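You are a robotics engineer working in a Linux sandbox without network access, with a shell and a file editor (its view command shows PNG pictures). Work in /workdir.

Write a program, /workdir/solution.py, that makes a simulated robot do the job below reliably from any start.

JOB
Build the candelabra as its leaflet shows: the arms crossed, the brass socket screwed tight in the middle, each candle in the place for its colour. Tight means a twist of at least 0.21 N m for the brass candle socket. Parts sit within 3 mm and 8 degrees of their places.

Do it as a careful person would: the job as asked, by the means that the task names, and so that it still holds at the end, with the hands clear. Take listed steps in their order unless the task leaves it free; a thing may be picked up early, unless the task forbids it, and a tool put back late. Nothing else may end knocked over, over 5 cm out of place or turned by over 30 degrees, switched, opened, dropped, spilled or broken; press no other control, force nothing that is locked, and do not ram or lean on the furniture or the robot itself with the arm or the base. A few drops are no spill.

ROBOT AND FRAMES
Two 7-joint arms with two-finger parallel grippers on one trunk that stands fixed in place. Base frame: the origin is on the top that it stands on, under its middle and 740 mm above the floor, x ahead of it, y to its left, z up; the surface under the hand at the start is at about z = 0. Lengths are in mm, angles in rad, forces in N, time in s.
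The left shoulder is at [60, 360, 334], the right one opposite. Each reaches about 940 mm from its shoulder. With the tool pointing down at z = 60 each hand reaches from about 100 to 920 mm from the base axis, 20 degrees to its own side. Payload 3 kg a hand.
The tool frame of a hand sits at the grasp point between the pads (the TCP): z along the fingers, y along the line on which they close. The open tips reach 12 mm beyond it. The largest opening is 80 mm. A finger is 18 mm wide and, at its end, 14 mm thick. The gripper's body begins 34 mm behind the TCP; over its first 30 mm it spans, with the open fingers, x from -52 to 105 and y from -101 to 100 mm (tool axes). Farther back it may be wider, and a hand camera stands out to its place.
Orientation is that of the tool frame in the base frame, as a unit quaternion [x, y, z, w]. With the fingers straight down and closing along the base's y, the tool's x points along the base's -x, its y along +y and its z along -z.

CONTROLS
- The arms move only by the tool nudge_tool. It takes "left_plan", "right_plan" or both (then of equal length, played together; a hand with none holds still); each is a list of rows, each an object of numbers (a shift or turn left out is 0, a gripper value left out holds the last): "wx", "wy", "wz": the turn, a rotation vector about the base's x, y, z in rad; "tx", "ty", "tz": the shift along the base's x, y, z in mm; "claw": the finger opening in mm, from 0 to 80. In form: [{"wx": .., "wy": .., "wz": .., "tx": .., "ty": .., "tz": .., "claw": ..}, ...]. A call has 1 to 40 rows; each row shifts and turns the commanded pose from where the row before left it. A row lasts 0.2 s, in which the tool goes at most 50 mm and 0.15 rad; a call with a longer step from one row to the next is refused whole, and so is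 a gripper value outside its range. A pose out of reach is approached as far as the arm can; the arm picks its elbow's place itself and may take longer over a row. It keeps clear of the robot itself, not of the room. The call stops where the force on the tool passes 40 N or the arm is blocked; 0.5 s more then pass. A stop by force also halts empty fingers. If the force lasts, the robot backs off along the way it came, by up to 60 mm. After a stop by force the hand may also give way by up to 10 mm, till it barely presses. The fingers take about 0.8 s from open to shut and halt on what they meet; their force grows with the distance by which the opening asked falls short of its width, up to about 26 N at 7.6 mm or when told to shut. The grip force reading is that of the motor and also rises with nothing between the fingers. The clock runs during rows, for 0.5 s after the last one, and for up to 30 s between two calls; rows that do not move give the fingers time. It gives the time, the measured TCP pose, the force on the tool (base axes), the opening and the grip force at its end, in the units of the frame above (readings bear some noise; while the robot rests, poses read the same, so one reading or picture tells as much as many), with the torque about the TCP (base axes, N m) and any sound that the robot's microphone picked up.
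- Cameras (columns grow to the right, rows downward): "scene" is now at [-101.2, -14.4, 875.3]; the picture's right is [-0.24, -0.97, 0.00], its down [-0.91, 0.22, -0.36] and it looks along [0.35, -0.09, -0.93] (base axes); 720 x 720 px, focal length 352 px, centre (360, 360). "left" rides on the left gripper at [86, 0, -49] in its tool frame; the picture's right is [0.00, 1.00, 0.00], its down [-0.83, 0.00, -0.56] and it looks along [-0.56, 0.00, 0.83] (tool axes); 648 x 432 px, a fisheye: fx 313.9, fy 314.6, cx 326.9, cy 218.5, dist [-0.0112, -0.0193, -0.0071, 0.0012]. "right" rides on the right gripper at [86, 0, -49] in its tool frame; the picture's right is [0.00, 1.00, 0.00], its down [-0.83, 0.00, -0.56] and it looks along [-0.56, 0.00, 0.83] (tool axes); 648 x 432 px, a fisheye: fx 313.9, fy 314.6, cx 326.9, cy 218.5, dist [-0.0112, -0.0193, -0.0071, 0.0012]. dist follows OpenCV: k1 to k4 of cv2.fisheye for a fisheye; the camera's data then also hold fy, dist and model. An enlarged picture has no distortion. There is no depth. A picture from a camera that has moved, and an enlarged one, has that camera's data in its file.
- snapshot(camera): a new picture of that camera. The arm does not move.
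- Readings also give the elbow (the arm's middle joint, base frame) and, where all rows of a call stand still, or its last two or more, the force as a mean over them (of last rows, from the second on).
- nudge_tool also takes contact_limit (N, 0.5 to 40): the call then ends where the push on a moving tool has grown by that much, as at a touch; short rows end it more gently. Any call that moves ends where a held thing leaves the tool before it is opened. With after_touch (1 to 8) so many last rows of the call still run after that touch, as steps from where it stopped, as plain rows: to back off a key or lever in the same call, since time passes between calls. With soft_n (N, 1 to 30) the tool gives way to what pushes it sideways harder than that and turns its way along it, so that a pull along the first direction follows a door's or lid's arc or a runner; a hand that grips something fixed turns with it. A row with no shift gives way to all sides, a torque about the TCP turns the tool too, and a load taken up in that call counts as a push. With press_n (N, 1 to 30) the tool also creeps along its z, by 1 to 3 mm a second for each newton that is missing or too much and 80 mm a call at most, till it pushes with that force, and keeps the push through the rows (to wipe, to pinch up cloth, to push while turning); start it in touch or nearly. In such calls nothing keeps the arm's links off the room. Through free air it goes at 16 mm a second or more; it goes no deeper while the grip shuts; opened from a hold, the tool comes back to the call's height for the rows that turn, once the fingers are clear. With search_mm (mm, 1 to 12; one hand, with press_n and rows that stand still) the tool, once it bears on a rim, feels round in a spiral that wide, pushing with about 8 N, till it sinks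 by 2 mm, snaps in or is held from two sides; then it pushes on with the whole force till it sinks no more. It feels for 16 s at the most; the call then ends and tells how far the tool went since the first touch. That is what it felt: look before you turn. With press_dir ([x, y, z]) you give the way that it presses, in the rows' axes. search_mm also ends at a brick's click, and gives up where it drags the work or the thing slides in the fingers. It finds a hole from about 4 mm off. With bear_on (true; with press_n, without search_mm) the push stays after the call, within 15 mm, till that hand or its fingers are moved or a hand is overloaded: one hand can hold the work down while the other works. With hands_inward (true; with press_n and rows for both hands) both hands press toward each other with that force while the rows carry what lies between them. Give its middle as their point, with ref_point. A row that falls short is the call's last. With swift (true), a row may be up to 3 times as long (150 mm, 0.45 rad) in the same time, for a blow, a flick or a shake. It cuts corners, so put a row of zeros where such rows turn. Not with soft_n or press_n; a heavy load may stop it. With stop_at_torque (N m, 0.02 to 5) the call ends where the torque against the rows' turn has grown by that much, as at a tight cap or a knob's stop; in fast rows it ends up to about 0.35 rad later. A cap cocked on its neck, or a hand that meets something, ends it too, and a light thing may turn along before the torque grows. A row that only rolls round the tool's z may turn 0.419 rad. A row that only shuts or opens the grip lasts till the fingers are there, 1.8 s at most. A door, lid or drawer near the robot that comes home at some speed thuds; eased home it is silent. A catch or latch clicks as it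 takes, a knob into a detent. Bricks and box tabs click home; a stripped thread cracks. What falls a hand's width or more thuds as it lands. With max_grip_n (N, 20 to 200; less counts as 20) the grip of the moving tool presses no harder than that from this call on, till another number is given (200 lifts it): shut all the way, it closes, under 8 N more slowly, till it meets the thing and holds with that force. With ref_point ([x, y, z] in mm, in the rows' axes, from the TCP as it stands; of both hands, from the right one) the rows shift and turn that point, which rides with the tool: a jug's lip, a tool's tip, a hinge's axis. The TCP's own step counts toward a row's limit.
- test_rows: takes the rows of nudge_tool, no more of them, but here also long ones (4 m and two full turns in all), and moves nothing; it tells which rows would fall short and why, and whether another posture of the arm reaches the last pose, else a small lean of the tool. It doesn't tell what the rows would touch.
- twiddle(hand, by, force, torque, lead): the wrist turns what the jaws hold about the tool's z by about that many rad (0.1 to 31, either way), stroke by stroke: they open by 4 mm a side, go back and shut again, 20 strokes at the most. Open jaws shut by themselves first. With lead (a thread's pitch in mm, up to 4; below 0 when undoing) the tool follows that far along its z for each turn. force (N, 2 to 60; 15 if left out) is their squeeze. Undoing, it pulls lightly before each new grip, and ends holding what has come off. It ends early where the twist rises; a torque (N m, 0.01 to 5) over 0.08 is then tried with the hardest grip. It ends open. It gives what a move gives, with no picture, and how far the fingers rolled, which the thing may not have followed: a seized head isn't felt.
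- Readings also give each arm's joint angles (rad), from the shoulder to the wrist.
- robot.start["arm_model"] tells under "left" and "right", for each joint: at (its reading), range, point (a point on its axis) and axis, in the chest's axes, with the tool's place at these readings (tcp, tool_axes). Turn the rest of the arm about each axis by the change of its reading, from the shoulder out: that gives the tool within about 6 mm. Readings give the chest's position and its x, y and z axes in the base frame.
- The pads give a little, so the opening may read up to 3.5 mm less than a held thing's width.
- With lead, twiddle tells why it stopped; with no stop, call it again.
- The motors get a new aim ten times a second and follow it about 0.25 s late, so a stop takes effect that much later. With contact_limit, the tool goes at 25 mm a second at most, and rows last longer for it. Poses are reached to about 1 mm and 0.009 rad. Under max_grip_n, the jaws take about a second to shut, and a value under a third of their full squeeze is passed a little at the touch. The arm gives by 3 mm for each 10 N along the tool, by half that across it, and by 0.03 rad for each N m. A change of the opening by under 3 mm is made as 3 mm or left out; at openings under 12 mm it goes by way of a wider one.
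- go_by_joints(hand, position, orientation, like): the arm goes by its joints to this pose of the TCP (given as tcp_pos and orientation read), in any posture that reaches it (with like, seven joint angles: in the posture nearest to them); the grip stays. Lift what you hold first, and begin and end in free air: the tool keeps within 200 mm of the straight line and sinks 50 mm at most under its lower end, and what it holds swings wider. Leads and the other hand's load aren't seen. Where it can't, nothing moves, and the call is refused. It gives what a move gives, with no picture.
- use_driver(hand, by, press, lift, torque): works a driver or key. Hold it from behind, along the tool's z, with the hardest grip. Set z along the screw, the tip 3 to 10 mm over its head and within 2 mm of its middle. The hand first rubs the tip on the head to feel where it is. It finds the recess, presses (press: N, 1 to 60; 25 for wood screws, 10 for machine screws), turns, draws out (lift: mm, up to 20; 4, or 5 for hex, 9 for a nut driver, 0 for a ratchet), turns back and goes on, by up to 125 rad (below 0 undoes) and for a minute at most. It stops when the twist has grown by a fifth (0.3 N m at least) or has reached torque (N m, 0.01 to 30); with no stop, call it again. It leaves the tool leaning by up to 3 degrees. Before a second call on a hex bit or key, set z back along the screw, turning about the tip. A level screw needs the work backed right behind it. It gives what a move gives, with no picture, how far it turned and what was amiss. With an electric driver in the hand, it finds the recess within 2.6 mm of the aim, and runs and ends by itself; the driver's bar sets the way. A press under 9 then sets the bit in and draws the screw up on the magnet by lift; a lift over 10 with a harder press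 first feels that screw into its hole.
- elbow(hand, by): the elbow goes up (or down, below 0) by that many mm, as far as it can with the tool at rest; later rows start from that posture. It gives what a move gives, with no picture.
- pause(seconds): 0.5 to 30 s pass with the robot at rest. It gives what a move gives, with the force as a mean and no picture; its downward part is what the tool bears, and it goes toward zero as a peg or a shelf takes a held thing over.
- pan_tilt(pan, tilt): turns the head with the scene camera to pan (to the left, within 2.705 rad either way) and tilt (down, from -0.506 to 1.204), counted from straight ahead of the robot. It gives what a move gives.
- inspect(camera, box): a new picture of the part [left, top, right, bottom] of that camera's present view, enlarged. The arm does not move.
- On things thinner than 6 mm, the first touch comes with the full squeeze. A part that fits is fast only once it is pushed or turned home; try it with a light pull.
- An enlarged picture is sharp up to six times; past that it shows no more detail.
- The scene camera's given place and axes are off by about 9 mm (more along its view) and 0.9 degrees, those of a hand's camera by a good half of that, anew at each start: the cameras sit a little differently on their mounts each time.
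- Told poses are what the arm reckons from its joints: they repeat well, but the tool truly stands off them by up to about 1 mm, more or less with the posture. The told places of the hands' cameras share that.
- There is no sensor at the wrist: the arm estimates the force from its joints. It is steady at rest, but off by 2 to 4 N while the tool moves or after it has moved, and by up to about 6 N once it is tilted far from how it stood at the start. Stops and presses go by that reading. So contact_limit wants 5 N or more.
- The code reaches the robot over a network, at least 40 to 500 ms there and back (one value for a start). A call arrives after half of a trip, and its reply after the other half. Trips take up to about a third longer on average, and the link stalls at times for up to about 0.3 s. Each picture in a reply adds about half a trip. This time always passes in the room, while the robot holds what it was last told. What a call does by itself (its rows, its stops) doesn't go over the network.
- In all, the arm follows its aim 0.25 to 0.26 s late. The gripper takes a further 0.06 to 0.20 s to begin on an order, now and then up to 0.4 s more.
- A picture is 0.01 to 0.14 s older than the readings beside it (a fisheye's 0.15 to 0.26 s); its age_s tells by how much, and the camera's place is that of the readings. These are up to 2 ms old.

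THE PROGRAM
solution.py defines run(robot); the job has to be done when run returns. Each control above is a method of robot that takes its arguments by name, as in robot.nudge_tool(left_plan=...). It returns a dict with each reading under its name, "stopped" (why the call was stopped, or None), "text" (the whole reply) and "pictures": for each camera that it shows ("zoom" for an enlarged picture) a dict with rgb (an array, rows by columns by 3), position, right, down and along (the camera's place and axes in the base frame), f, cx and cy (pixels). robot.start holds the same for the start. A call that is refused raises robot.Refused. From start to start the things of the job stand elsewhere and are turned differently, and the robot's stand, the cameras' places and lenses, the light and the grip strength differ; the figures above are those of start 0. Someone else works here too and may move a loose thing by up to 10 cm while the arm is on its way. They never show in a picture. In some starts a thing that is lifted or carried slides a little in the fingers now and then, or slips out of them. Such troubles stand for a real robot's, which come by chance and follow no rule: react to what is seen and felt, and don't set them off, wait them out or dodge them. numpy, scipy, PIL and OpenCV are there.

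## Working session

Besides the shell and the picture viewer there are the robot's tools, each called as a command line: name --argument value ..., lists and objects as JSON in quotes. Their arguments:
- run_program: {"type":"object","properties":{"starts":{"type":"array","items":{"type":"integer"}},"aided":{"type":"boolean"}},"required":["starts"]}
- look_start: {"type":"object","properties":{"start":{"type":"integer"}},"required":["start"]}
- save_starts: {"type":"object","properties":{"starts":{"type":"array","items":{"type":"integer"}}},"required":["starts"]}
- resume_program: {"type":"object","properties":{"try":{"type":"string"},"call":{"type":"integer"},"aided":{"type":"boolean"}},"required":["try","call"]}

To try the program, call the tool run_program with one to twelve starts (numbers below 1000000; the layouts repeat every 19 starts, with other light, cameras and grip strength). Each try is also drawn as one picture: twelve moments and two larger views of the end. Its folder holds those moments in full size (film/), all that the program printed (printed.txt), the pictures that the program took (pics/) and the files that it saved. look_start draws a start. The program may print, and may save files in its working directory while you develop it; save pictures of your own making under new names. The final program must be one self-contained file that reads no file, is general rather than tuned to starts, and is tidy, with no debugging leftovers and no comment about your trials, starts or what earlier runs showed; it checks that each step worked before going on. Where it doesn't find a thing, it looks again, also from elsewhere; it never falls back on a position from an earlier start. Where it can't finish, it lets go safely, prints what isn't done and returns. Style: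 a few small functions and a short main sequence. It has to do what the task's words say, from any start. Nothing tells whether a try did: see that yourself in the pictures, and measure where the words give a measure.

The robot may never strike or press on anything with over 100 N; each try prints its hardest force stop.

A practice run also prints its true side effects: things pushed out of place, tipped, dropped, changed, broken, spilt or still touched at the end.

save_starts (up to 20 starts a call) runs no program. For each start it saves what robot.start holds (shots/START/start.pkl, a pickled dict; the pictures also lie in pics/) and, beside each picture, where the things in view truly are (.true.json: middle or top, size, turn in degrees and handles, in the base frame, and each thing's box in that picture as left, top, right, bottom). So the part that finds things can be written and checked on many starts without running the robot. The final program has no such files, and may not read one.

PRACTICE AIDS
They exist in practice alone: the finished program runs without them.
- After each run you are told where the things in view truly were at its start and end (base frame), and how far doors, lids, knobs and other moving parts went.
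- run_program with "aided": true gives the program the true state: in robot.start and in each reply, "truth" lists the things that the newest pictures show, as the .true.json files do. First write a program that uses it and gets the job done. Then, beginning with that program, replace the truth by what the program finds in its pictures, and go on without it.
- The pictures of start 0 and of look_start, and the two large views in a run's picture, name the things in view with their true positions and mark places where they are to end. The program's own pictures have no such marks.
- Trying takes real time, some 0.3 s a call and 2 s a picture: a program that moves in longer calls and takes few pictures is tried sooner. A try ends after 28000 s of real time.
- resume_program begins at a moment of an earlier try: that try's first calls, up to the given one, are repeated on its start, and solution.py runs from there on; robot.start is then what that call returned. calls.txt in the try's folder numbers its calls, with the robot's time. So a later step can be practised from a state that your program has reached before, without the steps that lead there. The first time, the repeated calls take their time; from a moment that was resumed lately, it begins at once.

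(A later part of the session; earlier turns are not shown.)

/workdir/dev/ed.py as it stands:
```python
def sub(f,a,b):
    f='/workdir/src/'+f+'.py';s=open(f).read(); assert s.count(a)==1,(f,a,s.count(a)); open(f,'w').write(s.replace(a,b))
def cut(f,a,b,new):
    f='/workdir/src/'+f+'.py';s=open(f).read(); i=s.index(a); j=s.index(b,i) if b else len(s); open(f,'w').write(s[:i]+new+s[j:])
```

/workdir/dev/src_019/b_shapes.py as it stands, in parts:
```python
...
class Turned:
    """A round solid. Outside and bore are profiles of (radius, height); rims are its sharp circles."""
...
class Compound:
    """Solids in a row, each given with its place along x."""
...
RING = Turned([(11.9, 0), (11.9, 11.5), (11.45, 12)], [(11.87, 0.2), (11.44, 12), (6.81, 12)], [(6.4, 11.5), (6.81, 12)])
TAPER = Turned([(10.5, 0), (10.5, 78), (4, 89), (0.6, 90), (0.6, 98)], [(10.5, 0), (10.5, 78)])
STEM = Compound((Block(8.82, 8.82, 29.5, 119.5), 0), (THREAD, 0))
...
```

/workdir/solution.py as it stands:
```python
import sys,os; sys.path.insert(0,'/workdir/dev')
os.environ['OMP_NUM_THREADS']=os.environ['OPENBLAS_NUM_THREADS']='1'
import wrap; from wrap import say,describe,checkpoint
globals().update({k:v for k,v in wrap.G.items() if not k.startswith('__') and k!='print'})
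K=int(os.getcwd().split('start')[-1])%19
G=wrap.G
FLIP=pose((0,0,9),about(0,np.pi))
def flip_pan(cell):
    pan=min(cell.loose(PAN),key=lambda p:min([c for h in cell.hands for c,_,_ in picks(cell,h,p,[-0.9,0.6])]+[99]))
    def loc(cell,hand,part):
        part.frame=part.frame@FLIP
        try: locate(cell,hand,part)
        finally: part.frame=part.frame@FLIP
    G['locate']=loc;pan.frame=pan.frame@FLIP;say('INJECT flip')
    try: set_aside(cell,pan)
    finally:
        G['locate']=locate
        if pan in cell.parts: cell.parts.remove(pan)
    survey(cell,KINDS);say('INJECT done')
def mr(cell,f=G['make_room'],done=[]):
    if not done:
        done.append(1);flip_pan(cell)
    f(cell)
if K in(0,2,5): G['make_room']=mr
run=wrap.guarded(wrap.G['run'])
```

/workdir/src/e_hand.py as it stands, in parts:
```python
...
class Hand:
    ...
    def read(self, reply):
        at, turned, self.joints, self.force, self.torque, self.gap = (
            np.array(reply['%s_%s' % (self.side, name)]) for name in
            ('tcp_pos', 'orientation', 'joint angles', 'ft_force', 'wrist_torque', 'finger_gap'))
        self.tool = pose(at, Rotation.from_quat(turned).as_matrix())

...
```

```bash
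cd /workdir/dev; python - <<'E'
from ed import *
sub('b_shapes',"TAPER = Turned([(10.5, 0), (10.5, 78), (4, 89), (0.6, 90), (0.6, 98)], [(10.5, 0), (10.5, 78)])",
"""TAPER = Compound((Turned([(10.28, 0), (10.28, 77.9)], [(10.28, 0)]), 0), (Turned([(10.28, 77.9), (3.34, 90)], [(3.34, 90)]), 0),
                 (Turned([(0.63, 90), (0.63, 97.9)], [(0.63, 97.9)]), 0))""")
E
for k in 38 39 40 41 42 43 44 45 46 47; do echo "== $k"; grep "stop_at_torque" ../runs/021_start$k/log.txt | sed 's/  */ /g' | python -c "
import sys,re
L=sys.stdin.read().strip().split('\n')
for l in L[-3:]:
    print('  ',l.split('|')[0],len(L),re.search(r'by=\[[^]]*\]',l).group(0)[-14:],re.search(r'F \[.*gap [\d.]+ [\d.]+',l).group(0),l.split('STOPPED')[1][:60] if 'STOPPED' in l else '', l[-30:] if 'STOPPED' in l else '')
"; done
```

```text
== 38
    473 746.1 11 7 0. 0. -2.88] F [-2.0, 3.6, 7.6] T [0.05, 0.14, -0.1] gap 29.4 27.8  
    478 760.2 11 7 0. 0. -2.88] F [-1.1, 1.4, 1.6] T [-0.02, 0.08, 0.08] gap 29.0 27.5  stopped in row 17 (left hand): the torque grew by the amoun  pose is now the measured one 
    483 767.4 11 7 0. 0. -2.88] F [1.7, -0.4, 1.1] T [0.03, 0.15, 0.0] gap 28.4 27.4  stopped in row 3 (left hand): the torque grew by the amount d pose is now the measured one
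== 39
    475 677.8 10 7 0. 0. -2.88] F [-4.7, 0.7, 6.3] T [-0.2, -0.13, 0.02] gap 29.6 32.0  
    480 694.0 10 7 0. 0. -2.88] F [1.6, 0.6, 0.5] T [-0.05, 0.0, -0.01] gap 28.3 31.9  stopped in row 32 (right hand): the torque grew by the amou  pose is now the measured one 
    485 702.8 10 7 0. 0. -2.88] F [-0.8, -0.8, 0.2] T [-0.12, 0.06, -0.01] gap 28.7 32.5  stopped in row 3 (right hand): the torque grew by the amoun d pose is now the measured one
== 40
    545 940.6 10 7 0. 0. -2.88] F [2.2, -2.0, 6.1] T [0.22, 0.13, 0.19] gap 28.5 29.1  
    550 958.0 10 7 0. 0. -2.88] F [-0.5, -0.5, -0.9] T [0.1, -0.11, -0.13] gap 29.8 29.0  stopped in row 31 (left hand): the torque grew by the amoun  pose is now the measured one 
    555 968.5 10 7 0. 0. -2.88] F [1.5, -2.4, -0.4] T [0.09, 0.13, -0.02] gap 28.3 29.2  stopped in row 4 (left hand): the torque grew by the amount d pose is now the measured one
== 41
    507 891.0 10 7 0. 0. -2.88] F [3.3, -2.7, 11.6] T [-0.22, 0.28, -0.01] gap 29.7 44.4  
    512 908.0 10 7 0. 0. -2.88] F [-0.5, -0.2, 0.3] T [0.04, 0.04, -0.03] gap 28.3 43.8  stopped in row 29 (right hand): the torque grew by the amou so far: 1, the hardest at 40 N
    517 917.7 10 7 0. 0. -2.88] F [0.9, -0.4, 1.5] T [-0.09, 0.24, -0.05] gap 29.7 44.1  stopped in row 3 (right hand): the torque grew by the amoun so far: 1, the hardest at 40 N
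== 42
    475 735.9 11 7 0. 0. -2.88] F [-6.0, -2.8, 10.5] T [0.03, -0.1, 0.15] gap 29.7 23.9  
    480 747.1 11 7 0. 0. -2.88] F [0.3, 3.0, 1.0] T [-0.02, -0.04, -0.32] gap 28.3 24.2  stopped in row 5 (left hand): the torque grew by the amount  pose is now the measured one 
    485 754.1 11 7 0. 0. -2.88] F [-1.0, 1.8, 2.5] T [0.01, -0.21, -0.28] gap 28.3 24.4  stopped in row 6 (left hand): the torque grew by the amount d pose is now the measured one
== 43
    499 846.5 10 7 0. 0. -2.88] F [0.4, 2.1, 6.1] T [0.06, 0.39, 0.1] gap 29.6 20.7  
    504 865.3 10 7 0. 0. -2.88] F [1.4, 0.4, -1.0] T [-0.22, 0.4, -0.09] gap 28.5 21.2  stopped in row 34 (left hand): the torque grew by the amoun  pose is now the measured one 
    509 874.7 10 7 0. 0. -2.88] F [-0.9, 1.7, 0.4] T [-0.13, 0.07, 0.15] gap 28.5 20.6  stopped in row 2 (left hand): the torque grew by the amount d pose is now the measured one
== 44
    512 784.5 10 7 0. 0. -2.88] F [-2.3, -0.5, 9.7] T [-0.01, 0.1, 0.26] gap 29.7 27.0  
    517 801.3 10 7 0. 0. -2.88] F [0.7, 1.8, 0.5] T [0.07, 0.18, -0.08] gap 28.3 27.3  stopped in row 34 (right hand): the torque grew by the amou  pose is now the measured one 
    522 810.6 10 7 0. 0. -2.88] F [-0.3, -1.0, 0.3] T [0.09, 0.12, -0.02] gap 28.3 26.8  stopped in row 4 (right hand): the torque grew by the amoun d pose is now the measured one
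== 45
    502 783.1 10 7 0. 0. -2.88] F [-0.3, 3.9, 11.5] T [-0.14, 0.01, 0.16] gap 29.4 23.3  
    507 800.1 10 7 0. 0. -2.88] F [0.2, 0.7, 0.1] T [-0.06, -0.03, 0.04] gap 28.5 22.9  stopped in row 32 (left hand): the torque grew by the amoun  pose is now the measured one 
    512 809.1 10 7 0. 0. -2.88] F [0.1, 0.2, 0.3] T [0.06, 0.12, -0.11] gap 29.1 23.2  stopped in row 2 (left hand): the torque grew by the amount d pose is now the measured one
== 46
    555 836.7 12 7 0. 0. -2.88] F [1.7, -4.2, 8.3] T [-0.12, -0.06, 0.06] gap 28.5 25.2  
    560 850.0 12 7 0. 0. -2.88] F [-0.2, -0.2, -0.8] T [-0.13, -0.13, -0.26] gap 29.8 25.0  stopped in row 19 (right hand): the torque grew by the amou  pose is now the measured one 
    565 857.1 12 7 0. 0. -2.88] F [0.3, -1.9, 1.6] T [-0.06, 0.07, -0.1] gap 28.8 24.8  stopped in row 2 (right hand): the torque grew by the amoun d pose is now the measured one
== 47
    448 628.4 11 7 0. 0. -2.88] F [2.5, 2.5, 8.6] T [-0.11, -0.09, 0.26] gap 28.7 26.9  
    453 642.7 11 7 0. 0. -2.88] F [0.8, -0.6, 0.5] T [-0.18, 0.07, 0.03] gap 29.8 27.3  stopped in row 23 (left hand): the torque grew by the amoun  pose is now the measured one 
    458 651.0 11 7 0. 0. -2.88] F [0.2, 1.5, -0.5] T [-0.19, -0.2, -0.01] gap 28.4 27.0  stopped in row 4 (left hand): the torque grew by the amount d pose is now the measured one
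```

```bash
cd /workdir/dev; for k in 42 47; do echo == $k; a=$(grep SCREW ../runs/021_start$k/log.txt | awk '{print $1}'); awk -v a=$a '$1>=a+36 && $1<=a+64' ../runs/021_start$k/log.txt | sed 's/  */ /g; s/nudge //; s/stop_at_torque=0.3 //; s/0. 0. 0.\]/]/' | cut -c1-230 ; done; sed -n '480,481p' ../runs/021_start42/calls.txt | cut -c1-300
```

```text
== 42
 457 676.5| l rows=21 by=[0. 0. 4.57 0. 0. 2.88] -> [469.6, 400.5, 154.0] F [-0.7, 1.8, 0.0] T [-0.06, -0.05, -0.11] gap 42.1 0.0 
 458 677.7| l rows=1 by=[0 0 0 0 0 0] claw=0.0 -> [469.8, 400.5, 154.0] F [-0.7, 2.2, 0.4] T [-0.13, -0.07, -0.11] gap 29.4 24.0 
 459 678.6| l rows=1 by=[ 0. 0. -4. ] -> [469.8, 400.5, 154.0] F [-4.9, 1.9, 11.2] T [-0.15, 0.02, -0.09] gap 29.4 23.8 
 460 686.9| l rows=36 by=[ 0. 0. -0.57 0. 0. -2.88] -> [470.2, 400.7, 153.4] F [-3.9, 1.6, 9.6] T [-0.01, -0.16, -0.06] gap 29.4 24.4 
 461 688.6| l rows=1 by=[0 0 0 0 0 0] claw=42.0 -> [470.1, 400.7, 153.3] F [-1.0, 2.4, 1.6] T [-0.01, -0.21, -0.05] gap 42.6 0.1 
 462 693.5| l rows=21 by=[0. 0. 4.57 0. 0. 2.88] -> [469.8, 400.7, 154.6] F [-0.2, 1.4, 0.1] T [0.07, -0.18, -0.08] gap 42.6 0.1 
 463 695.3| l rows=1 by=[0 0 0 0 0 0] claw=0.0 -> [470.0, 400.5, 154.6] F [1.2, 0.8, 0.6] T [0.08, -0.19, -0.09] gap 29.7 23.9 
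 464 696.2| l rows=1 by=[ 0. 0. -4. ] -> [470.0, 400.5, 154.6] F [-4.0, 0.9, 11.5] T [0.05, -0.13, -0.1] gap 29.7 23.9 
 465 703.2| l rows=36 by=[ 0. 0. -0.57 0. 0. -2.88] -> [470.0, 401.0, 153.8] F [1.0, 1.2, -1.8] T [0.09, -0.15, -0.03] gap 29.7 24.2 STOPPED stopped in row 32 (left hand): the torque grew by the amount asked; the commanded pose is
 466 704.3| l rows=1 by=[0 0 0 0 0 0] claw=42.0 -> [470.0, 401.0, 153.7] F [0.4, 1.5, -2.0] T [0.04, -0.14, -0.06] gap 41.6 0.1 
 467 708.6| l rows=18 by=[-0.74 -0.86 1.1 -0. 0. 2.39] -> [470.1, 401.2, 156.3] F [-0.4, 2.2, -1.1] T [-0.04, -0.08, -0.05] gap 41.6 0.2 
 468 709.7| l rows=1 by=[0 0 0 0 0 0] claw=0.0 -> [470.4, 401.0, 156.2] F [1.7, 1.5, -0.7] T [-0.02, -0.06, -0.06] gap 29.0 24.7 
 469 710.6| l rows=1 by=[ 0. 0. -4. ] -> [470.5, 401.0, 156.2] F [-3.4, 1.5, 9.7] T [-0.03, 0.0, -0.07] gap 29.0 24.0 
 470 718.5| l rows=36 by=[ 0. 0. -0.57 0. 0. -2.88] -> [470.1, 400.4, 155.3] F [-5.6, -1.4, 10.4] T [-0.05, -0.15, 0.01] gap 29.0 24.4 
 471 720.0| l rows=1 by=[0 0 0 0 0 0] claw=42.0 -> [470.0, 400.4, 155.2] F [-1.4, 2.3, -0.7] T [-0.06, -0.19, 0.0] gap 41.9 0.1 
 472 724.9| l rows=21 by=[0. 0. 4.57 0. 0. 2.88] -> [469.9, 401.3, 156.3] F [-0.1, 1.4, 0.7] T [0.07, -0.08, -0.08] gap 41.9 0.1 
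 473 726.0| l rows=1 by=[0 0 0 0 0 0] claw=0.0 -> [470.3, 401.1, 156.3] F [1.6, 0.7, 1.1] T [0.04, -0.07, -0.05] gap 29.7 24.0 
 474 726.9| l rows=1 by=[ 0. 0. -4. ] -> [470.3, 401.1, 156.3] F [-3.5, 0.8, 11.9] T [0.05, -0.01, -0.07] gap 29.7 24.0 
 475 735.9| l rows=36 by=[ 0. 0. -0.57 0. 0. -2.88] -> [469.9, 400.2, 155.6] F [-6.0, -2.8, 10.5] T [0.03, -0.1, 0.15] gap 29.7 23.9 
 476 737.9| l rows=1 by=[0 0 0 0 0 0] claw=42.0 -> [469.9, 400.2, 155.5] F [-1.7, 1.5, -0.5] T [0.02, -0.15, -0.11] gap 41.6 0.0 
 477 742.8| l rows=21 by=[0. 0. 4.57 0. 0. 2.88] -> [470.2, 401.2, 155.6] F [-1.0, 2.2, -0.2] T [-0.04, -0.12, -0.08] gap 41.6 0.1 
 478 744.6| l rows=1 by=[0 0 0 0 0 0] claw=0.0 -> [470.3, 401.1, 155.6] F [0.0, 1.3, 0.0] T [0.01, -0.11, -0.05] gap 29.4 23.6 
 479 745.5| l rows=1 by=[ 0. 0. -4. ] -> [470.3, 401.1, 155.6] F [-3.8, 1.4, 7.7] T [0.01, -0.04, -0.04] gap 29.4 24.2 
 480 747.1| l rows=36 by=[ 0. 0. -0.57 0. 0. -2.88] -> [470.7, 401.1, 155.1] F [0.3, 3.0, 1.0] T [-0.02, -0.04, -0.32] gap 28.3 24.2 STOPPED stopped in row 5 (left hand): the torque grew by the amount asked; the commanded pose is 
 481 748.2| l rows=1 by=[0 0 0 0 0 0] claw=42.0 -> [470.7, 401.1, 155.0] F [0.1, 2.2, 0.0] T [-0.02, 0.0, 0.0] gap 42.3 0.1 
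 482 749.2| l rows=2 by=[-1.44 -0.96 -0.2 0. -0. 0.25] -> [469.1, 400.4, 154.8] F [-1.1, 0.8, 0.3] T [0.08, -0.18, -0.07] gap 42.3 0.0 
 483 751.1| l rows=1 by=[0 0 0 0 0 0] claw=0.0 -> [469.9, 400.2, 154.9] F [2.1, -0.4, 0.2] T [0.09, -0.12, -0.09] gap 29.9 23.9 
 484 752.0| l rows=1 by=[ 0. 0. -4. ] -> [469.9, 400.2, 154.9] F [-0.7, -0.7, 9.5] T [0.03, -0.03, -0.08] gap 29.9 23.2 
 485 754.1| l rows=36 by=[ 0. 0. -0.57 0. 0. -2.88] -> [470.0, 400.5, 154.0] F [-1.0, 1.8, 2.5] T [0.01, -0.21, -0.28] gap 28.3 24.4 STOPPED stopped in row 6 (left hand): the torque grew by the amount asked; the commanded pose is 
== 47
 430 577.0| l rows=21 by=[0. 0. 4.57 0. 0. 2.88] -> [196.0, -2.4, 155.6] F [0.2, 0.3, -1.0] T [-0.17, -0.15, 0.13] gap 41.6 0.1 
 431 578.1| l rows=1 by=[0 0 0 0 0 0] claw=0.0 -> [195.7, -3.0, 155.8] F [0.5, -1.8, 0.2] T [-0.16, -0.14, 0.12] gap 28.7 26.8 
 432 578.9| l rows=1 by=[ 0. 0. -4. ] -> [195.7, -3.0, 155.8] F [-1.6, 3.9, 12.0] T [-0.13, -0.14, 0.19] gap 28.7 27.3 
 433 586.6| l rows=36 by=[ 0. 0. -0.57 0. 0. -2.88] -> [196.7, -2.9, 155.3] F [2.1, 3.8, 7.7] T [-0.18, 0.0, 0.24] gap 28.7 27.5 
 434 588.2| l rows=1 by=[0 0 0 0 0 0] claw=42.0 -> [196.7, -2.8, 155.2] F [0.5, 1.8, -0.6] T [-0.25, -0.02, 0.22] gap 41.7 0.1 
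 435 593.0| l rows=21 by=[0. 0. 4.57 0. 0. 2.88] -> [195.8, -2.5, 155.7] F [-0.6, 1.0, -0.8] T [-0.28, -0.19, 0.06] gap 41.7 0.0 
 436 594.8| l rows=1 by=[0 0 0 0 0 0] claw=0.0 -> [195.9, -3.0, 155.8] F [-1.2, -1.3, -0.7] T [-0.3, -0.16, 0.03] gap 29.8 27.1 
 437 595.7| l rows=1 by=[ 0. 0. -4. ] -> [195.9, -3.0, 155.8] F [-2.6, 4.6, 10.8] T [-0.21, -0.12, 0.09] gap 29.8 26.9 
 438 603.8| l rows=36 by=[ 0. 0. -0.57 0. 0. -2.88] -> [196.4, -3.0, 155.2] F [2.7, 2.9, 8.1] T [-0.1, 0.03, 0.18] gap 29.8 27.0 
 439 605.4| l rows=1 by=[0 0 0 0 0 0] claw=42.0 -> [196.4, -3.0, 155.1] F [0.6, 0.9, 0.3] T [-0.17, -0.03, 0.16] gap 41.9 0.0 
 440 610.2| l rows=21 by=[0. 0. 4.57 0. 0. 2.88] -> [195.4, -2.5, 156.1] F [0.9, 0.8, -1.1] T [-0.18, -0.16, -0.07] gap 41.9 0.1 
 441 611.9| l rows=1 by=[0 0 0 0 0 0] claw=0.0 -> [195.6, -3.1, 156.2] F [0.9, -2.5, -0.5] T [-0.04, -0.15, -0.1] gap 28.8 27.1 
 442 612.6| l rows=1 by=[ 0. 0. -4. ] -> [195.6, -3.2, 156.1] F [-0.8, 4.0, 11.1] T [-0.02, -0.13, -0.1] gap 28.8 27.0 
 443 615.7| l rows=36 by=[ 0. 0. -0.57 0. 0. -2.88] -> [195.7, -2.8, 156.0] F [-0.3, 0.4, -0.2] T [-0.17, -0.16, 0.28] gap 28.8 27.4 STOPPED stopped in row 8 (left hand): the torque grew by the amount asked; the commanded pose is 
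 444 616.8| l rows=1 by=[0 0 0 0 0 0] claw=42.0 -> [195.7, -2.8, 156.0] F [-0.1, 0.6, -0.5] T [-0.16, -0.15, 0.27] gap 41.9 0.1 
 445 618.2| l rows=4 by=[-0.01 0.01 -1.1 -0. 0. 0.53] -> [195.5, -2.6, 155.0] F [-0.1, 0.3, -0.1] T [-0.14, -0.13, 0.2] gap 41.9 0.1 
 446 619.9| l rows=1 by=[0 0 0 0 0 0] claw=0.0 -> [195.5, -3.1, 155.0] F [0.6, -2.7, -0.1] T [-0.11, -0.02, 0.24] gap 28.7 27.2 
 447 620.6| l rows=1 by=[ 0. 0. -4. ] -> [195.5, -3.1, 155.0] F [-1.9, 3.3, 11.2] T [-0.1, 0.0, 0.22] gap 28.7 26.8 
 448 628.4| l rows=36 by=[ 0. 0. -0.57 0. 0. -2.88] -> [197.0, -2.7, 154.4] F [2.5, 2.5, 8.6] T [-0.11, -0.09, 0.26] gap 28.7 26.9 
 449 629.8| l rows=1 by=[0 0 0 0 0 0] claw=42.0 -> [196.9, -2.7, 154.3] F [-0.1, 0.2, 0.8] T [-0.19, -0.12, 0.27] gap 41.6 0.0 
 450 634.5| l rows=21 by=[0. 0. 4.57 0. 0. 2.88] -> [195.7, -2.9, 155.0] F [1.0, 1.1, -0.6] T [-0.23, -0.04, 0.1] gap 41.6 0.1 
 451 636.0| l rows=1 by=[0 0 0 0 0 0] claw=0.0 -> [195.7, -3.1, 155.0] F [0.7, 0.5, -0.8] T [-0.25, -0.1, 0.11] gap 29.8 26.9 
 452 636.8| l rows=1 by=[ 0. 0. -4. ] -> [195.7, -3.1, 155.0] F [-1.8, 5.6, 11.8] T [-0.22, -0.06, 0.1] gap 29.8 27.5 
 453 642.7| l rows=36 by=[ 0. 0. -0.57 0. 0. -2.88] -> [196.4, -2.3, 154.7] F [0.8, -0.6, 0.5] T [-0.18, 0.07, 0.03] gap 29.8 27.3 STOPPED stopped in row 23 (left hand): the torque grew by the amount asked; the commanded pose is n
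 454 643.7| l rows=1 by=[0 0 0 0 0 0] claw=42.0 -> [196.5, -2.4, 154.7] F [0.8, -0.4, 0.5] T [-0.17, 0.0, 0.14] gap 41.9 0.1 
 455 646.8| l rows=13 by=[-0.71 -0.49 0.2 0. 0. 1.74] -> [195.0, -2.8, 154.7] F [-0.6, 1.6, -1.1] T [-0.31, -0.17, 0.09] gap 41.9 0.0 
 456 648.5| l rows=1 by=[0 0 0 0 0 0] claw=0.0 -> [195.0, -3.2, 154.8] F [0.3, -0.8, -0.3] T [-0.22, -0.19, 0.19] gap 29.5 27.1 
 457 649.3| l rows=1 by=[ 0. 0. -4. ] -> [195.0, -3.2, 154.8] F [-2.7, 1.5, 10.9] T [-0.14, -0.15, 0.17] gap 29.5 27.0 
 458 651.0| l rows=36 by=[ 0. 0. -0.57 0. 0. -2.88] -> [195.7, -3.1, 154.2] F [0.2, 1.5, -0.5] T [-0.19, -0.2, -0.01] gap 28.4 27.0 STOPPED stopped in row 4 (left hand): the torque grew by the amount asked; the commanded pose is n
480 751.1 s nudge_tool
481 752.0 s nudge_tool
```

```bash
cd /workdir/runs; grep -l "twiddle\|twidd\|stop_at_torque" 0[01]*/log.txt; for r in 013_start0 014_start0; do echo == $r; tail -42 $r/log.txt | sed 's/  */ /g; s/nudge //; s/0. 0. 0.\]/]/' | cut -c1-175; done
```

```text
014_start0/log.txt
015_start16/log.txt
017_start1/log.txt
017_start4/log.txt
019_start19/log.txt
== 013_start0
 470 610.1| fit candles_in ORANGE pic 470 [440.11 57.35 4.87] yaw 1.440 lean 0.000 moved [-0.03 -0.73 -0.13] seen 0.37
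 470 610.1| tint [0.57 0.29 0.14]
 470 610.1| fit candles_in ORANGE pic 470 [446.43 103.42 4.66] yaw 1.440 lean 0.000 moved [ 0.28 -0.27 -0.34] seen 0.47
 470 610.1| tint [0.36 0.34 0.3 ]
 470 610.1| fit candles_in ORANGE pic 470 [451.44 148.87 4.73] yaw 1.440 lean 0.000 moved [-0.71 -0.43 -0.27] seen 0.34
 470 610.1| tint [0.59 0.2 0.21]
 470 610.1| fit candles_in ORANGE pic 470 [458.44 195.08 4.67] yaw 1.440 lean 0.000 moved [ 0.28 0.17 -0.33] seen 0.30
 470 610.1| tint [0.57 0.29 0.14]
 470 610.1| fit candles_in ORANGE pic 470 [463.71 240.3 4.85] yaw 1.440 lean 0.000 moved [-0.45 -0.21 -0.15] seen 0.40
 470 610.1| tint [0.36 0.34 0.3 ]
 471 618.0| go_by l position=[390.11, 433.32, 67.63] -> [389.7, 433.0, 67.4] F [3.6, -2.2, 1.2] T [0.05, 0.1, -0.05] gap 45.7 0.1 q [-0.31 0.19 0.19 2.64 -0.54 0.78 -3.42] 
 473 619.1| fit locate BRASS_SOCKET pic 473 [368.36 449.56 14.23] yaw -0.636 lean 1.571 moved [ 0.29 -0.1 -0.77] seen 0.66
 474 620.3| l rows=2 by=[ 0.32 -0.07 -28.77 0. 0. 0. ] -> [390.5, 433.5, 38.6] F [1.2, -1.9, 2.0] T [0.1, -0.23, -0.12] gap 45.7 0.3 
 475 621.8| l contact_limit=10 rows=5 by=[ 0. 0. -22. ] -> [390.5, 433.6, 16.7] F [2.2, -1.0, 2.5] T [-0.07, 0.03, -0.16] gap 45.7 0.1 
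 476 622.8| l rows=1 by=[0 0 0 0 0 0] claw=0.0 -> [390.5, 433.6, 16.6] F [2.1, -1.1, 2.6] T [-0.08, 0.02, -0.15] gap 29.5 26.0 
 477 624.3| l rows=4 by=[ 0. 0. 45. ] -> [390.2, 433.2, 61.5] F [2.1, -2.5, -1.4] T [0.1, 0.03, -0.16] gap 29.5 26.2 
 478 627.4| go_by l position=[403.29, 792.6, 357.48] -> [403.3, 792.6, 357.7] F [2.5, -1.7, -2.0] T [-0.05, 0.33, -0.07] gap 29.5 26.0 q [-0.74 0. -0.16 2. 0. 1.15 -2. ] 
 479 630.7| go_by l position=[392.54, 399.32, 77.44] -> [392.4, 398.7, 77.3] F [0.6, -2.8, -0.7] T [0.03, -0.1, -0.5] gap 29.5 26.0 q [ 0.03 0.52 -0.02 2.19 -0.22 1.49 -0.11] 
 480 631.6| l rows=2 by=[ 0. 0. -38. ] -> [392.5, 399.2, 39.5] F [-1.5, -2.1, 1.9] T [0.03, -0.43, -0.48] gap 29.5 26.1 
 481 633.7| l contact_limit=6 rows=6 by=[ 0. 0. -13. ] -> [393.2, 399.5, 27.3] F [-1.2, -2.1, 3.1] T [0.02, -0.5, -0.56] gap 29.5 26.1 STOPPED stopped in row 6 (left hand): th
 482 635.1| l rows=1 by=[0 0 0 0 0 0] claw=42.0 -> [393.2, 399.5, 27.2] F [-0.8, -2.1, 2.7] T [0.04, -0.5, -0.56] gap 41.8 0.1 
 483 636.4| l rows=4 by=[-0.66 -0.18 50.14 -0. 0. 0. ] -> [391.3, 398.9, 77.0] F [-0.9, -1.7, -0.7] T [0.07, -0.17, -0.44] gap 41.8 0.1 
 484 637.5| l rows=1 by=[0 0 0 0 0 0] claw=46.0 -> [391.6, 399.2, 77.2] F [-0.9, -1.9, -0.5] T [0.1, -0.19, -0.49] gap 45.7 0.1 
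 485 639.8| go_by l position=[390.0, 400.0, 129.0] -> [389.8, 399.8, 128.7] F [2.5, -0.8, -0.7] T [-0.03, 0.17, -0.05] gap 45.7 0.1 q [-0.12 -0.19 0. 2.94 -0. 0.39 -0.91] 
 486 640.9| go_by l position=[390.0, 400.0, 79.0] -> [390.0, 400.0, 79.2] F [1.9, -1.1, 1.1] T [0.06, 0.23, 0.16] gap 45.7 0.0 q [-0.12 0.03 -0. 2.92 -0.01 0.2 -0.91] 
 488 641.9| fit locate BRASS_SOCKET pic 488 [390.41 400.79 -0.03] yaw 2.880 lean 0.000 moved [ 0.41 0.79 -0.03] seen 0.77
 489 643.0| l rows=2 by=[ 0.41 0.79 -28.03 0. 0. 0. ] -> [390.4, 401.1, 51.3] F [2.2, -0.9, -0.7] T [0.06, 0.16, 0.02] gap 45.7 0.0 
 490 644.6| l contact_limit=10 rows=5 by=[ 0. 0. -22. ] -> [390.2, 400.7, 28.5] F [1.4, 0.4, -0.1] T [-0.2, 0.21, -0.05] gap 45.7 0.1 
 491 646.2| l rows=1 by=[0 0 0 0 0 0] claw=0.0 -> [390.2, 400.8, 28.6] F [0.2, 0.6, 0.5] T [-0.19, 0.04, -0.08] gap 29.5 25.8 
 492 647.6| l rows=4 by=[ 0. 0. 45. ] -> [389.9, 401.2, 73.8] F [0.6, -0.2, -0.4] T [-0.06, -0.09, 0.01] gap 29.5 25.1 
 493 648.8| go_by l position=[389.56, 400.83, 123.58] -> [389.5, 400.9, 123.6] F [2.4, -1.5, -1.1] T [0.04, 0.11, -0.25] gap 29.5 25.9 q [-0.13 -0.17 0.01 2.94 0. 0.37 -0.91] 
 494 651.6| go_by l position=[365.11, -227.85, 238.0] -> [364.6, -228.1, 237.3] F [1.7, -2.1, -1.3] T [0.11, 0.2, -0.02] gap 29.5 26.4 q [ 1.07 0.44 0.03 1.71 -0.01 0.99 0.42]
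 496 653.0| fit measure_peg FOOT pic 496 [ 365.02 -227.76 -0.24] yaw 0.363 lean 0.001 moved [-0.09 0.08 -0.24] seen 0.37
 497 654.7| l rows=5 by=[ -0.3 0.08 -47.37 -0. 0. -0. ] -> [364.7, -228.0, 190.5] F [1.4, -0.2, 0.4] T [-0.08, 0.03, -0.11] gap 29.5 25.7 
 498 654.7| fit measure_hold BRASS_SOCKET pic 498 [ 365.29 -228.19 162.09] yaw 2.985 lean 0.004 moved [ 0.45 -0.2 -0.2 ] seen 0.81
 499 654.7| refine measure_peg FOOT [ 365. -227.77 -0.09] yaw 0.350 lean 0.002 moved [-0.02 -0.01 0.15] seen 0.32
 500 656.4| l rows=4 by=[ -0.56 0.4 -25.4 0. -0. -0. ] -> [364.7, -228.1, 164.9] F [2.5, -0.1, -0.7] T [-0.04, 0.14, -0.19] gap 29.5 26.4 
 501 657.4| l rows=2 by=[-0.45 0.72 0. 0. 0. 0. ] -> [363.8, -226.8, 164.8] F [2.5, -0.3, -1.0] T [0.0, 0.12, -0.16] gap 29.5 25.3 
 502 658.3| l rows=2 by=[ 0.45 -0.58 0. 0. 0. 0. ] -> [364.3, -227.5, 165.1] F [1.7, 0.2, -1.5] T [-0.07, 0.08, -0.17] gap 29.5 26.0 
 503 660.0| l contact_limit=7 rows=6 by=[ 0. 0. -13.5 0. 0. 0. ] -> [364.1, -227.2, 156.4] F [1.3, 0.6, 1.4] T [-0.21, -0.09, -0.07] gap 29.5 25.6 STOPPED stopped in row 6 (le
 503 660.0| CHECKPOINT 503 screw
 503 660.0| real 730 cpu 47
== 014_start0
right_mean force: [1.31, -1.03, 1.81]
right_wrist_torque: [0.27, 0.18, 0.06]
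right_finger_gap: 38.2
right_finger_force: 0.1
right_joint angles: [-0.929, -0.501, -0.021, 2.351, -0.023, 0.3, 0.014]
right_elbow: [11.1, -298.2, 651.2]
chest position: [0.2, -0.1, 334.1]
chest axes: [[1.0, 0.0, 0.0], [0.0, 1.0, 0.0], [0.0, 0.0, 1.0]]
head pan, tilt: [-0.241, 1.201]
fingers rolled: 0.0
strokes: 0
stopped: the jaws are shut, and hold nothing
 510 665.5| {'stopped': 'the jaws are shut, and hold nothing', 'time': 665.5, 'chest position': [0.2, -0.1, 334.1], 'chest axes': [[1.0, 0.0, 0.0], [0.0, 1.0, 0.0], [0.0, 0.0,
 513 668.7| twidd l by=12 force=15 torque=0.3 lead=1.25 -> [364.4, -227.8, 152.0] F [2.4, -0.5, 1.9] T [-0.09, 0.06, -0.1] gap 0.0 18.0 q [ 1.06 0.56 0.03 1.76 -0.02 0.83 0.42
 513 668.7| time: 668.7
left_tcp_pos: [364.4, -227.8, 152.0]
left_orientation: [0.335, 0.942, 0.001, -0.002]
left_ft_force: [2.4, -0.5, 1.9]
left_mean force: [2.46, -0.52, 1.91]
left_wrist_torque: [-0.09, 0.06, -0.1]
left_finger_gap: 0.0
left_finger_force: 18.0
left_joint angles: [1.063, 0.555, 0.033, 1.763, -0.023, 0.829, 0.424]
left_elbow: [173.1, 152.0, 558.9]
right_tcp_pos: [370.7, -794.8, 584.7]
right_orientation: [0.401, 0.783, -0.217, 0.423]
right_ft_force: [1.3, -1.0, 1.8]
right_mean force: [1.29, -1.01, 1.8]
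right_wrist_torque: [0.28, 0.16, 0.07]
right_finger_gap: 38.2
right_finger_force: 0.1
right_joint angles: [-0.929, -0.501, -0.021, 2.351, -0.023, 0.3, 0.014]
right_elbow: [11.1, -298.2, 651.2]
chest position: [0.2, -0.1, 334.1]
chest axes: [[1.0, 0.0, 0.0], [0.0, 1.0, 0.0], [0.0, 0.0, 1.0]]
head pan, tilt: [-0.241, 1.201]
fingers rolled: 0.0
strokes: 0
stopped: the jaws are shut, and hold nothing
 513 668.7| {'stopped': 'the jaws are shut, and hold nothing', 'time': 668.7, 'chest position': [0.2, -0.1, 334.1], 'chest axes': [[1.0, 0.0, 0.0], [0.0, 1.0, 0.0], [0.0, 0.0,
 515 669.7| CHECKPOINT 515 screwed
 515 669.7| real 507 cpu 1
```

```bash
cd /workdir/runs; for r in 015_start16 017_start1 017_start4 019_start19; do echo == $r; n=$(grep -n "stop_at_torque\|twidd" $r/log.txt | tail -1 | cut -d: -f1); sed -n "$((n-7)),$((n+16))p" $r/log.txt | grep -v "^left\|^right\|^chest\|^head" | sed 's/  */ /g; s/nudge //; s/0. 0. 0.\]/]/; s/-> \[[^]]*\]//; s/rows=//' | cut -c1-130; done | head -75
```

```text
== 015_start16
 588 1084.8| torque0 [-0.12 0.31 -0.11] [ 0.5 0.3 -0.4]
 589 1089.2| r press_n=12 stop_at_torque=0.3 12 by=[ 0. 0. 0. 0. 0. -0.48]  F [-0.2, -3.9, 10.4] T [-0.17, 0.43, -0.14] gap 28.3 2
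 590 1091.1| pause r seconds=1  F [-0.4, -4.0, 10.8] T [-0.15, 0.46, -0.12] gap 28.3 20.6 
 590 1091.1| torque [-0.15 0.46 -0.12] [-0.4 -4. 10.8] -1.35539924317048
 591 1095.9| r press_n=12 stop_at_torque=0.3 12 by=[ 0. 0. 0. 0. 0. -0.48]  F [0.3, -1.0, 11.1] T [-0.18, 0.45, -0.04] gap 28.3 20
 592 1097.8| pause r seconds=1  F [0.3, -0.9, 11.2] T [-0.15, 0.44, -0.05] gap 28.3 20.7 
 592 1097.8| torque [-0.15 0.44 -0.05] [ 0.3 -0.9 11.2] -1.8317799241826789
 593 1101.0| r press_n=12 stop_at_torque=0.3 12 by=[ 0. 0. 0. 0. 0. -0.48]  F [1.1, -1.5, 13.3] T [-0.14, 0.69, -0.11] gap 28.3 21
 594 1102.9| pause r seconds=1  F [1.0, -1.4, 13.4] T [-0.16, 0.7, -0.14] gap 28.3 21.2 
 594 1102.9| torque [-0.16 0.7 -0.14] [ 1. -1.4 13.4] -2.3144645078953747
 595 1104.8| r 1 by=[0 0 0 0 0 0] claw=42.0  F [3.6, 1.6, 0.2] T [-0.29, 0.64, -0.12] gap 42.4 0.1 
 596 1106.6| pause r seconds=1  F [3.6, 1.6, 0.2] T [-0.27, 0.63, -0.12] gap 42.4 0.1 
 596 1106.6| torque open [-0.27 0.63 -0.12] [3.6 1.6 0.2]
 597 1108.9| r 7 by=[ 0. 0. 45. ]  F [2.3, -1.1, -1.3] T [0.11, 0.4, -0.25] gap 42.4 0.0 
 598 1108.9| fit arms LONG_ARM pic 598 [231.48 8.76 63.88] yaw 2.154 lean 0.000 moved [-0.35 -0.37 -0.02] seen 0.44
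 599 1108.9| fit arms SHORT_ARM pic 599 [231.53 8.47 99.04] yaw -2.527 lean 0.000 moved [-0.31 -0.66 0.14] seen 0.28
 600 1112.5| r 5 by=[ 0. 0. -45. ]  F [2.3, 1.4, 0.3] T [-0.11, 0.49, 0.01] gap 42.4 0.0 
 601 1114.4| r 5 by=[ 0. 0. 41.1 0. 0. 0. ]  F [2.3, 0.1, -2.3] T [-0.09, 0.42, -0.22] gap 42.4 0.1 
 602 1114.4| fit check_seat BRASS_SOCKET pic 602 [231.16 8.9 123.26] yaw 2.151 lean 0.003 moved [-0.68 -0.23 0.36] seen 0.70
 602 1114.4| STEP 7 drip pan
 603 1116.7| r 1 by=[0 0 0 0 0 0] claw=62.0  F [2.4, 0.0, -2.3] T [-0.09, 0.42, -0.21] gap 62.4 0.1 
 604 1118.0| go_by r position=[230.44, 8.42, 237.06]  F [1.6, 0.6, -2.0] T [-0.14, 0.33, -0.17] gap 62.4 0.0 q [ 0.7 -0.32 0.45 2.
 605 1121.0| go_by r position=[408.75, -159.53, 64.0]  F [0.8, 2.2, -1.2] T [-0.28, 0.22, 0.07] gap 62.4 0.0 q [ 0.49 0.21 0.02 2.
 607 1122.4| fit locate PAN pic 607 [ 409.82 -160.97 0.28] yaw 0.000 lean 0.000 moved [ 1.07 -1.45 0.28] seen 0.76
== 017_start1
 447 612.3| r 1 by=[ 0. 0. -4. ]  F [2.8, 0.0, 7.0] T [-0.22, 0.37, -0.05] gap 29.8 28.9 
 448 619.8| r stop_at_torque=0.3 36 by=[ 0. 0. -0.57 0. 0. -2.88]  F [1.4, 2.2, 0.5] T [-0.02, 0.22, -0.26] gap 29.8 28.7 STOPPED 
 448 619.8| stroke False twist -0.21 yaw 2.879
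 449 620.8| r 1 by=[0 0 0 0 0 0] claw=42.0  F [1.6, 1.9, -0.2] T [-0.11, 0.26, -0.08] gap 41.8 0.1 
 450 624.7| r 17 by=[-0.64 -0.48 -1. -0. 0. 2.36]  F [1.5, 1.4, -1.3] T [-0.07, 0.24, -0.01] gap 41.8 0.2 
 451 626.2| r 1 by=[0 0 0 0 0 0] claw=0.0  F [2.5, 2.2, -0.5] T [-0.07, 0.18, -0.05] gap 29.4 28.6 
 452 627.0| r 1 by=[ 0. 0. -4. ]  F [0.1, -1.9, 8.1] T [-0.13, 0.26, -0.05] gap 29.4 29.1 
 453 628.3| r stop_at_torque=0.3 36 by=[ 0. 0. -0.57 0. 0. -2.88]  F [0.0, 2.4, -0.6] T [-0.18, 0.14, -0.22] gap 28.3 29.4 STOPPED
 453 628.3| stroke False twist -0.17 yaw -1.244
 454 629.3| r 1 by=[0 0 0 0 0 0] claw=42.0  F [0.0, 2.0, -0.9] T [-0.16, 0.14, -0.08] gap 42.4 0.0 
 455 630.8| r 5 by=[ 0. 0. 40. ]  F [2.0, 2.4, 0.3] T [-0.27, 0.28, -0.05] gap 42.4 0.0 
 456 630.8| fit sighted BRASS_SOCKET pic 456 [361.2 159.55 122.45] yaw 0.014 lean 0.002 moved [-0.6 0.86 -0.45] seen 0.69
 458 632.0| go_by r position=[361.8, 158.69, 206.9]  F [0.2, 1.1, -0.9] T [0.01, 0.06, -0.1] gap 42.4 0.1 q [ 1.03 0.3 0.01 2.01 -
 460 633.0| fit orient_arm LONG_ARM pic 460 [361.66 159.95 63.54] yaw -0.041 lean 0.000 moved [-0.14 1.26 -0.36] seen 0.55
 461 633.0| fit orient_arm SHORT_ARM pic 461 [361.43 159.72 98.72] yaw 1.599 lean 0.000 moved [-0.36 1.03 -0.18] seen 0.49
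 461 633.0| FILL 7 drip pan
 465 633.0| TAKE right drip pan cost 0.7 at [384.48 -32.41] 
 466 637.6| r 1 by=[0 0 0 0 0 0] claw=62.0  F [0.3, 1.1, -0.9] T [0.01, 0.08, -0.11] gap 62.4 0.1 
 467 639.2| go_by r position=[384.48, -32.41, 114.0]  F [0.3, 1.8, 0.1] T [-0.08, 0.1, -0.09] gap 62.4 0.0 q [ 0.74 0.16 0.05 2.53
 468 640.4| go_by r position=[384.48, -32.41, 64.0]  F [2.3, 1.3, -0.9] T [-0.08, 0.34, 0.04] gap 62.4 0.2 q [ 0.74 0.31 0.04 2.52
 470 641.4| fit locate PAN pic 470 [384.2 -33.15 0.31] yaw 0.000 lean 0.000 moved [-0.28 -0.74 0.31] seen 0.74
 471 642.6| r 2 by=[ -0.28 -0.74 -27.69 0. 0. 0. ]  F [2.0, 2.4, -0.1] T [-0.18, 0.27, -0.1] gap 62.4 0.1 
 472 644.3| r contact_limit=10 5 by=[ 0. 0. -22. ]  F [-0.2, 1.6, 1.3] T [-0.16, 0.07, 0.0] gap 62.4 0.0 
 473 645.9| r 1 by=[0 0 0 0 0 0] claw=0.0  F [0.1, 2.1, 1.5] T [-0.2, 0.08, 0.0] gap 44.1 29.0 
== 017_start4
 537 717.7| l 1 by=[ 0. 0. -4. ]  F [-4.0, 1.3, 6.8] T [0.09, -0.22, 0.1] gap 29.2 31.2 
 538 720.2| l stop_at_torque=0.18 36 by=[ 0. 0. -0.57 0. 0. -2.88]  F [-2.3, -2.1, 0.6] T [0.13, -0.26, 0.13] gap 29.2 30.7 STOPPE
 538 720.2| stroke False twist 0.03 yaw 1.670
 539 721.3| l 1 by=[0 0 0 0 0 0] claw=42.0  F [-1.1, -1.6, 0.3] T [0.13, -0.24, 0.14] gap 42.2 0.1 
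 540 722.8| l 4 by=[ 0. 0.03 -0.6 0. -0. 0.42]  F [-1.3, -0.7, -2.5] T [0.04, -0.4, 0.07] gap 42.2 0.1 
 541 724.4| l 1 by=[0 0 0 0 0 0] claw=0.0  F [-1.0, -0.6, -2.3] T [0.06, -0.38, 0.09] gap 28.9 31.0 
 542 725.3| l 1 by=[ 0. 0. -4. ]  F [-4.1, 1.9, 5.6] T [0.1, -0.33, 0.1] gap 28.9 30.9 
 543 735.1| l stop_at_torque=0.18 36 by=[ 0. 0. -0.57 0. 0. -2.88]  F [-1.4, 1.2, 0.4] T [-0.05, -0.37, 0.15] gap 28.6 30.8 STOPPE
 543 735.1| stroke False twist 0.05 yaw -0.479
 544 736.2| l 1 by=[0 0 0 0 0 0] claw=42.0  F [-1.6, 0.4, -0.1] T [-0.02, -0.39, 0.15] gap 41.8 0.1 
 545 737.9| l 5 by=[ 0. 0. 40. ]  F [-0.9, 0.1, -1.2] T [0.0, -0.17, -0.05] gap 41.8 0.0 
 546 737.9| fit sighted BRASS_SOCKET pic 546 [547.04 -76.79 124.14] yaw 1.592 lean 0.001 moved [1.07 0.95 1.24] seen 0.70
 548 744.4| go_by l position=[545.96, -77.74, 206.9]  F [-1.8, -1.6, 0.2] T [0.18, -0.59, -0.03] gap 41.8 0.1 q [ 0.35 0.49 0.43 1
 550 745.6| fit orient_arm LONG_ARM pic 550 [546.41 -76.75 63.85] yaw 1.675 lean 0.000 moved [ 0.44 0.99 -0.05] seen 0.46
 551 745.6| fit orient_arm SHORT_ARM pic 551 [546.7 -76.8 98.8] yaw -3.125 lean 0.000 moved [ 0.73 0.94 -0.1 ] seen 0.48
 551 745.6| FILL 7 drip pan
 552 750.7| go_by l position=[354.79, 221.63, 369.75]  F [1.0, -1.4, -2.2] T [0.32, -0.13, -0.08] gap 41.8 0.1 q [ 0.35 -0.49 0.08
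 555 751.9| blob [262.44 -17.42] [0.33 0.33 0.34] ('drip pan', '[262.77 -22.09 0. ] yaw -0.000 lean 0.000', '0.68')
 556 751.9| blob [413.35 79.68] [0.39 0.34 0.27] ('rack', '[411.08 81.4 0. ] yaw 1.258 lean 0.000', '0.63')
 557 751.9| fit candles_in ORANGE pic 557 [382.43 -6.3 4.88] yaw 1.258 lean 0.000 moved [-0.38 -0.15 -0.12] seen 0.34
 557 751.9| tint [0.54 0.3 0.17]
 557 751.9| fit candles_in ORANGE pic 557 [396.92 37.28 4.46] yaw 1.258 lean 0.000 moved [-0.02 -0.35 -0.54] seen 0.46
 557 751.9| tint [0.34 0.34 0.31]
 557 751.9| fit candles_in ORANGE pic 557 [410.94 82.14 5.08] yaw 1.258 lean 0.000 moved [-0.14 0.74 0.08] seen 0.30
```

```bash
cd /workdir/runs; grep -c "twist" 01[5-9]*/log.txt | grep -v ":0"; grep -h "twist\|proof\|TWIST" 019_start19/log.txt 017_start{3,7,8,12,14}/log.txt | tail -50 | cut -c1-120; grep -n -A22 "def screw\|def stroke" 019_start19/solution.py | head -50
```

```text
015_start16/log.txt:1
017_start1/log.txt:10
017_start4/log.txt:37
12:def screw_x(cell,seat):
13-    socket=cell.seated(seat);move=plan_stroke(cell,socket);hand,angle=move.hand,difference(socket.frame,move.goal)[5]
14-    approach(cell,move);start=raised(hand.aim,(cell.place(seat)-socket.frame)[2,3]+3);total=0
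15-    steps(hand,12,.05,sink=0)
16-    if K==0:
17-        while total<21: hand.glide(start);stroke(hand,angle);total-=angle
18-        for _ in range(4):
19-            hand.glide(start);grip(hand,BRASS_SOCKET);hand.glide(raised(hand.aim,-4))
20-            hit=steps(hand,int(-angle/.08),.08,.27);hand.jaws(42)
21-            if hit: break
22-    else:
23-        for _ in range(14):
24-            hand.glide(start)
25-            if stroke(hand,angle): break
26-    hand.glide(raised(hand.aim,50));orient_arm(cell,hand,cell.seated(STEPS[1]));hand.glide(raised(hand.aim,-50))
27-    hand.glide(start);steps(hand,8,.04,sink=0);hand.glide(start);grip(hand,BRASS_SOCKET);hand.glide(raised(hand.aim,-4));steps(hand,20,.04,sink=0);hand.jaws(42);hand.rest(1)
28-    hand.glide(raised(hand.aim,40),15,rest=2);check_seat(cell,socket,seat,0,hand)
29-if K in(0,2): wrap.G['screw']=screw_x
30-if K==0:
31-    mp=wrap.G['measure_peg'];tried=set()
32-    def mp2(cell,hand,seat,goal):
33-        T=mp(cell,hand,seat,goal);n=STEPS.index(seat)
34-        if n>=9 and n not in tried: tried.add(n);by=2.*np.array([np.cos(2*n),np.sin(2*n),0]);say('INJECT',by);T=shifted(T,by)
```

```bash
cd /workdir/runs; sed -n 1,11p 019_start19/solution.py | cut -c1-220 | tail -7; for r in 019_start19 019_start21; do grep -h "steps\|STEPS\|orient_arm LONG" $r/log.txt | tail -12 | cut -c1-260; done
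```

```text
K=int(os.getcwd().split('start')[-1])%19
def steps(hand,n,da,until=None,sink=1):
    tw=[]
    for i in range(n):
        hand.glide(raised(rolled(hand.aim,-da),-sink*da*LEAD/(2*np.pi)));tw.append(float(hand.torque[2]))
        if until and len(tw)>2 and np.mean(tw[-3:])>until: break
    say('STEPS',da,np.array(tw),'yaw',yaw_of(hand.tool),'z',hand.tool[2,3]);return len(tw)<n
 501  743.3|    fit orient_arm LONG_ARM pic 501 [ 365.17 -227.33   63.66] yaw 1.824 lean 0.000 moved [-1.    0.11 -0.24] seen 0.58
 511  755.4| STEPS 0.04 [-0.07  0.01 -0.11 -0.06 -0.12  0.   -0.06 -0.1 ] yaw 3.115600322947885 z 156.3
 534  778.5| STEPS 0.04 [ 0.25  0.24  0.19  0.18  0.07  0.18 -0.05  0.   -0.01  0.14  0.45  0.41  0.4   0.46  0.33  0.42  0.4   0.22  0.34 -0.02] yaw 2.6385495511933645 z 155.2
 554  800.8|    fit orient_arm LONG_ARM pic 554 [ 362.55 -226.83   63.8 ] yaw 1.753 lean 0.000 moved [-0.19 -0.46 -0.1 ] seen 0.59
 577  825.1| STEPS 0.05 [-0.04 -0.08 -0.22 -0.07 -0.19 -0.1  -0.04 -0.05 -0.09 -0.1   0.03 -0.12] yaw 3.0655533129990435 z 151.6
 624  880.6| STEPS 0.08 [-0.18  0.39  0.51  0.37] yaw -2.9231497677971223 z 154.6
 627  883.5|    fit orient_arm LONG_ARM pic 627 [ 362.44 -227.     63.84] yaw 1.733 lean 0.000 moved [-0.3  -0.63 -0.06] seen 0.58
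 637  895.6| STEPS 0.04 [ 0.   -0.04 -0.13 -0.05 -0.07 -0.03 -0.17 -0.12] yaw -2.937283181925522 z 154.9
 660  918.9| STEPS 0.04 [-0.11 -0.04 -0.07  0.47  0.41  0.45  0.35  0.3   0.38  0.35  0.3   0.39  0.3   0.21  0.19  0.13  0.15  0.01 -0.03  0.06] yaw 2.8708104615526016 z 154.3
 668  927.2|    fit orient_arm LONG_ARM pic 668 [ 362.86 -227.13   63.64] yaw 1.723 lean 0.000 moved [ 0.12 -0.76 -0.26] seen 0.58
 891 1150.7|    fit orient_arm LONG_ARM pic 891 [ 363.16 -228.54   64.05] yaw 1.721 lean 0.000 moved [-0.04  0.42  0.15] seen 0.61
1118 1443.7|    fit orient_arm LONG_ARM pic 1118 [ 356.54 -222.8    63.99] yaw 1.705 lean 0.000 moved [-0.23 -1.28  0.09] seen 0.57
 338  557.6|    fit orient_arm LONG_ARM pic 338 [362.55  16.03  63.79] yaw 1.842 lean 0.000 moved [-0.2  -0.1  -0.11] seen 0.56
 442  728.4|    fit orient_arm LONG_ARM pic 442 [362.35  14.6   63.82] yaw 1.838 lean 0.000 moved [-0.39  0.03 -0.08] seen 0.53
 535  896.9|    fit orient_arm LONG_ARM pic 535 [362.48  15.5   63.97] yaw 1.842 lean 0.000 moved [-0.15 -0.51  0.07] seen 0.55
 640 1078.0|    fit orient_arm LONG_ARM pic 640 [362.25  14.65  63.98] yaw 1.838 lean 0.000 moved [0.38 0.44 0.08] seen 0.55
 732 1244.2|    fit orient_arm LONG_ARM pic 732 [362.36  15.76  63.71] yaw 1.843 lean 0.000 moved [-0.02 -0.41 -0.19] seen 0.54
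 824 1412.1|    fit orient_arm LONG_ARM pic 824 [362.52  14.57  63.74] yaw 1.837 lean 0.000 moved [ 1.39 -0.17 -0.16] seen 0.54
 929 1593.7|    fit orient_arm LONG_ARM pic 929 [362.64  15.9   63.6 ] yaw 1.842 lean 0.000 moved [-0.1  -0.47 -0.3 ] seen 0.57
```

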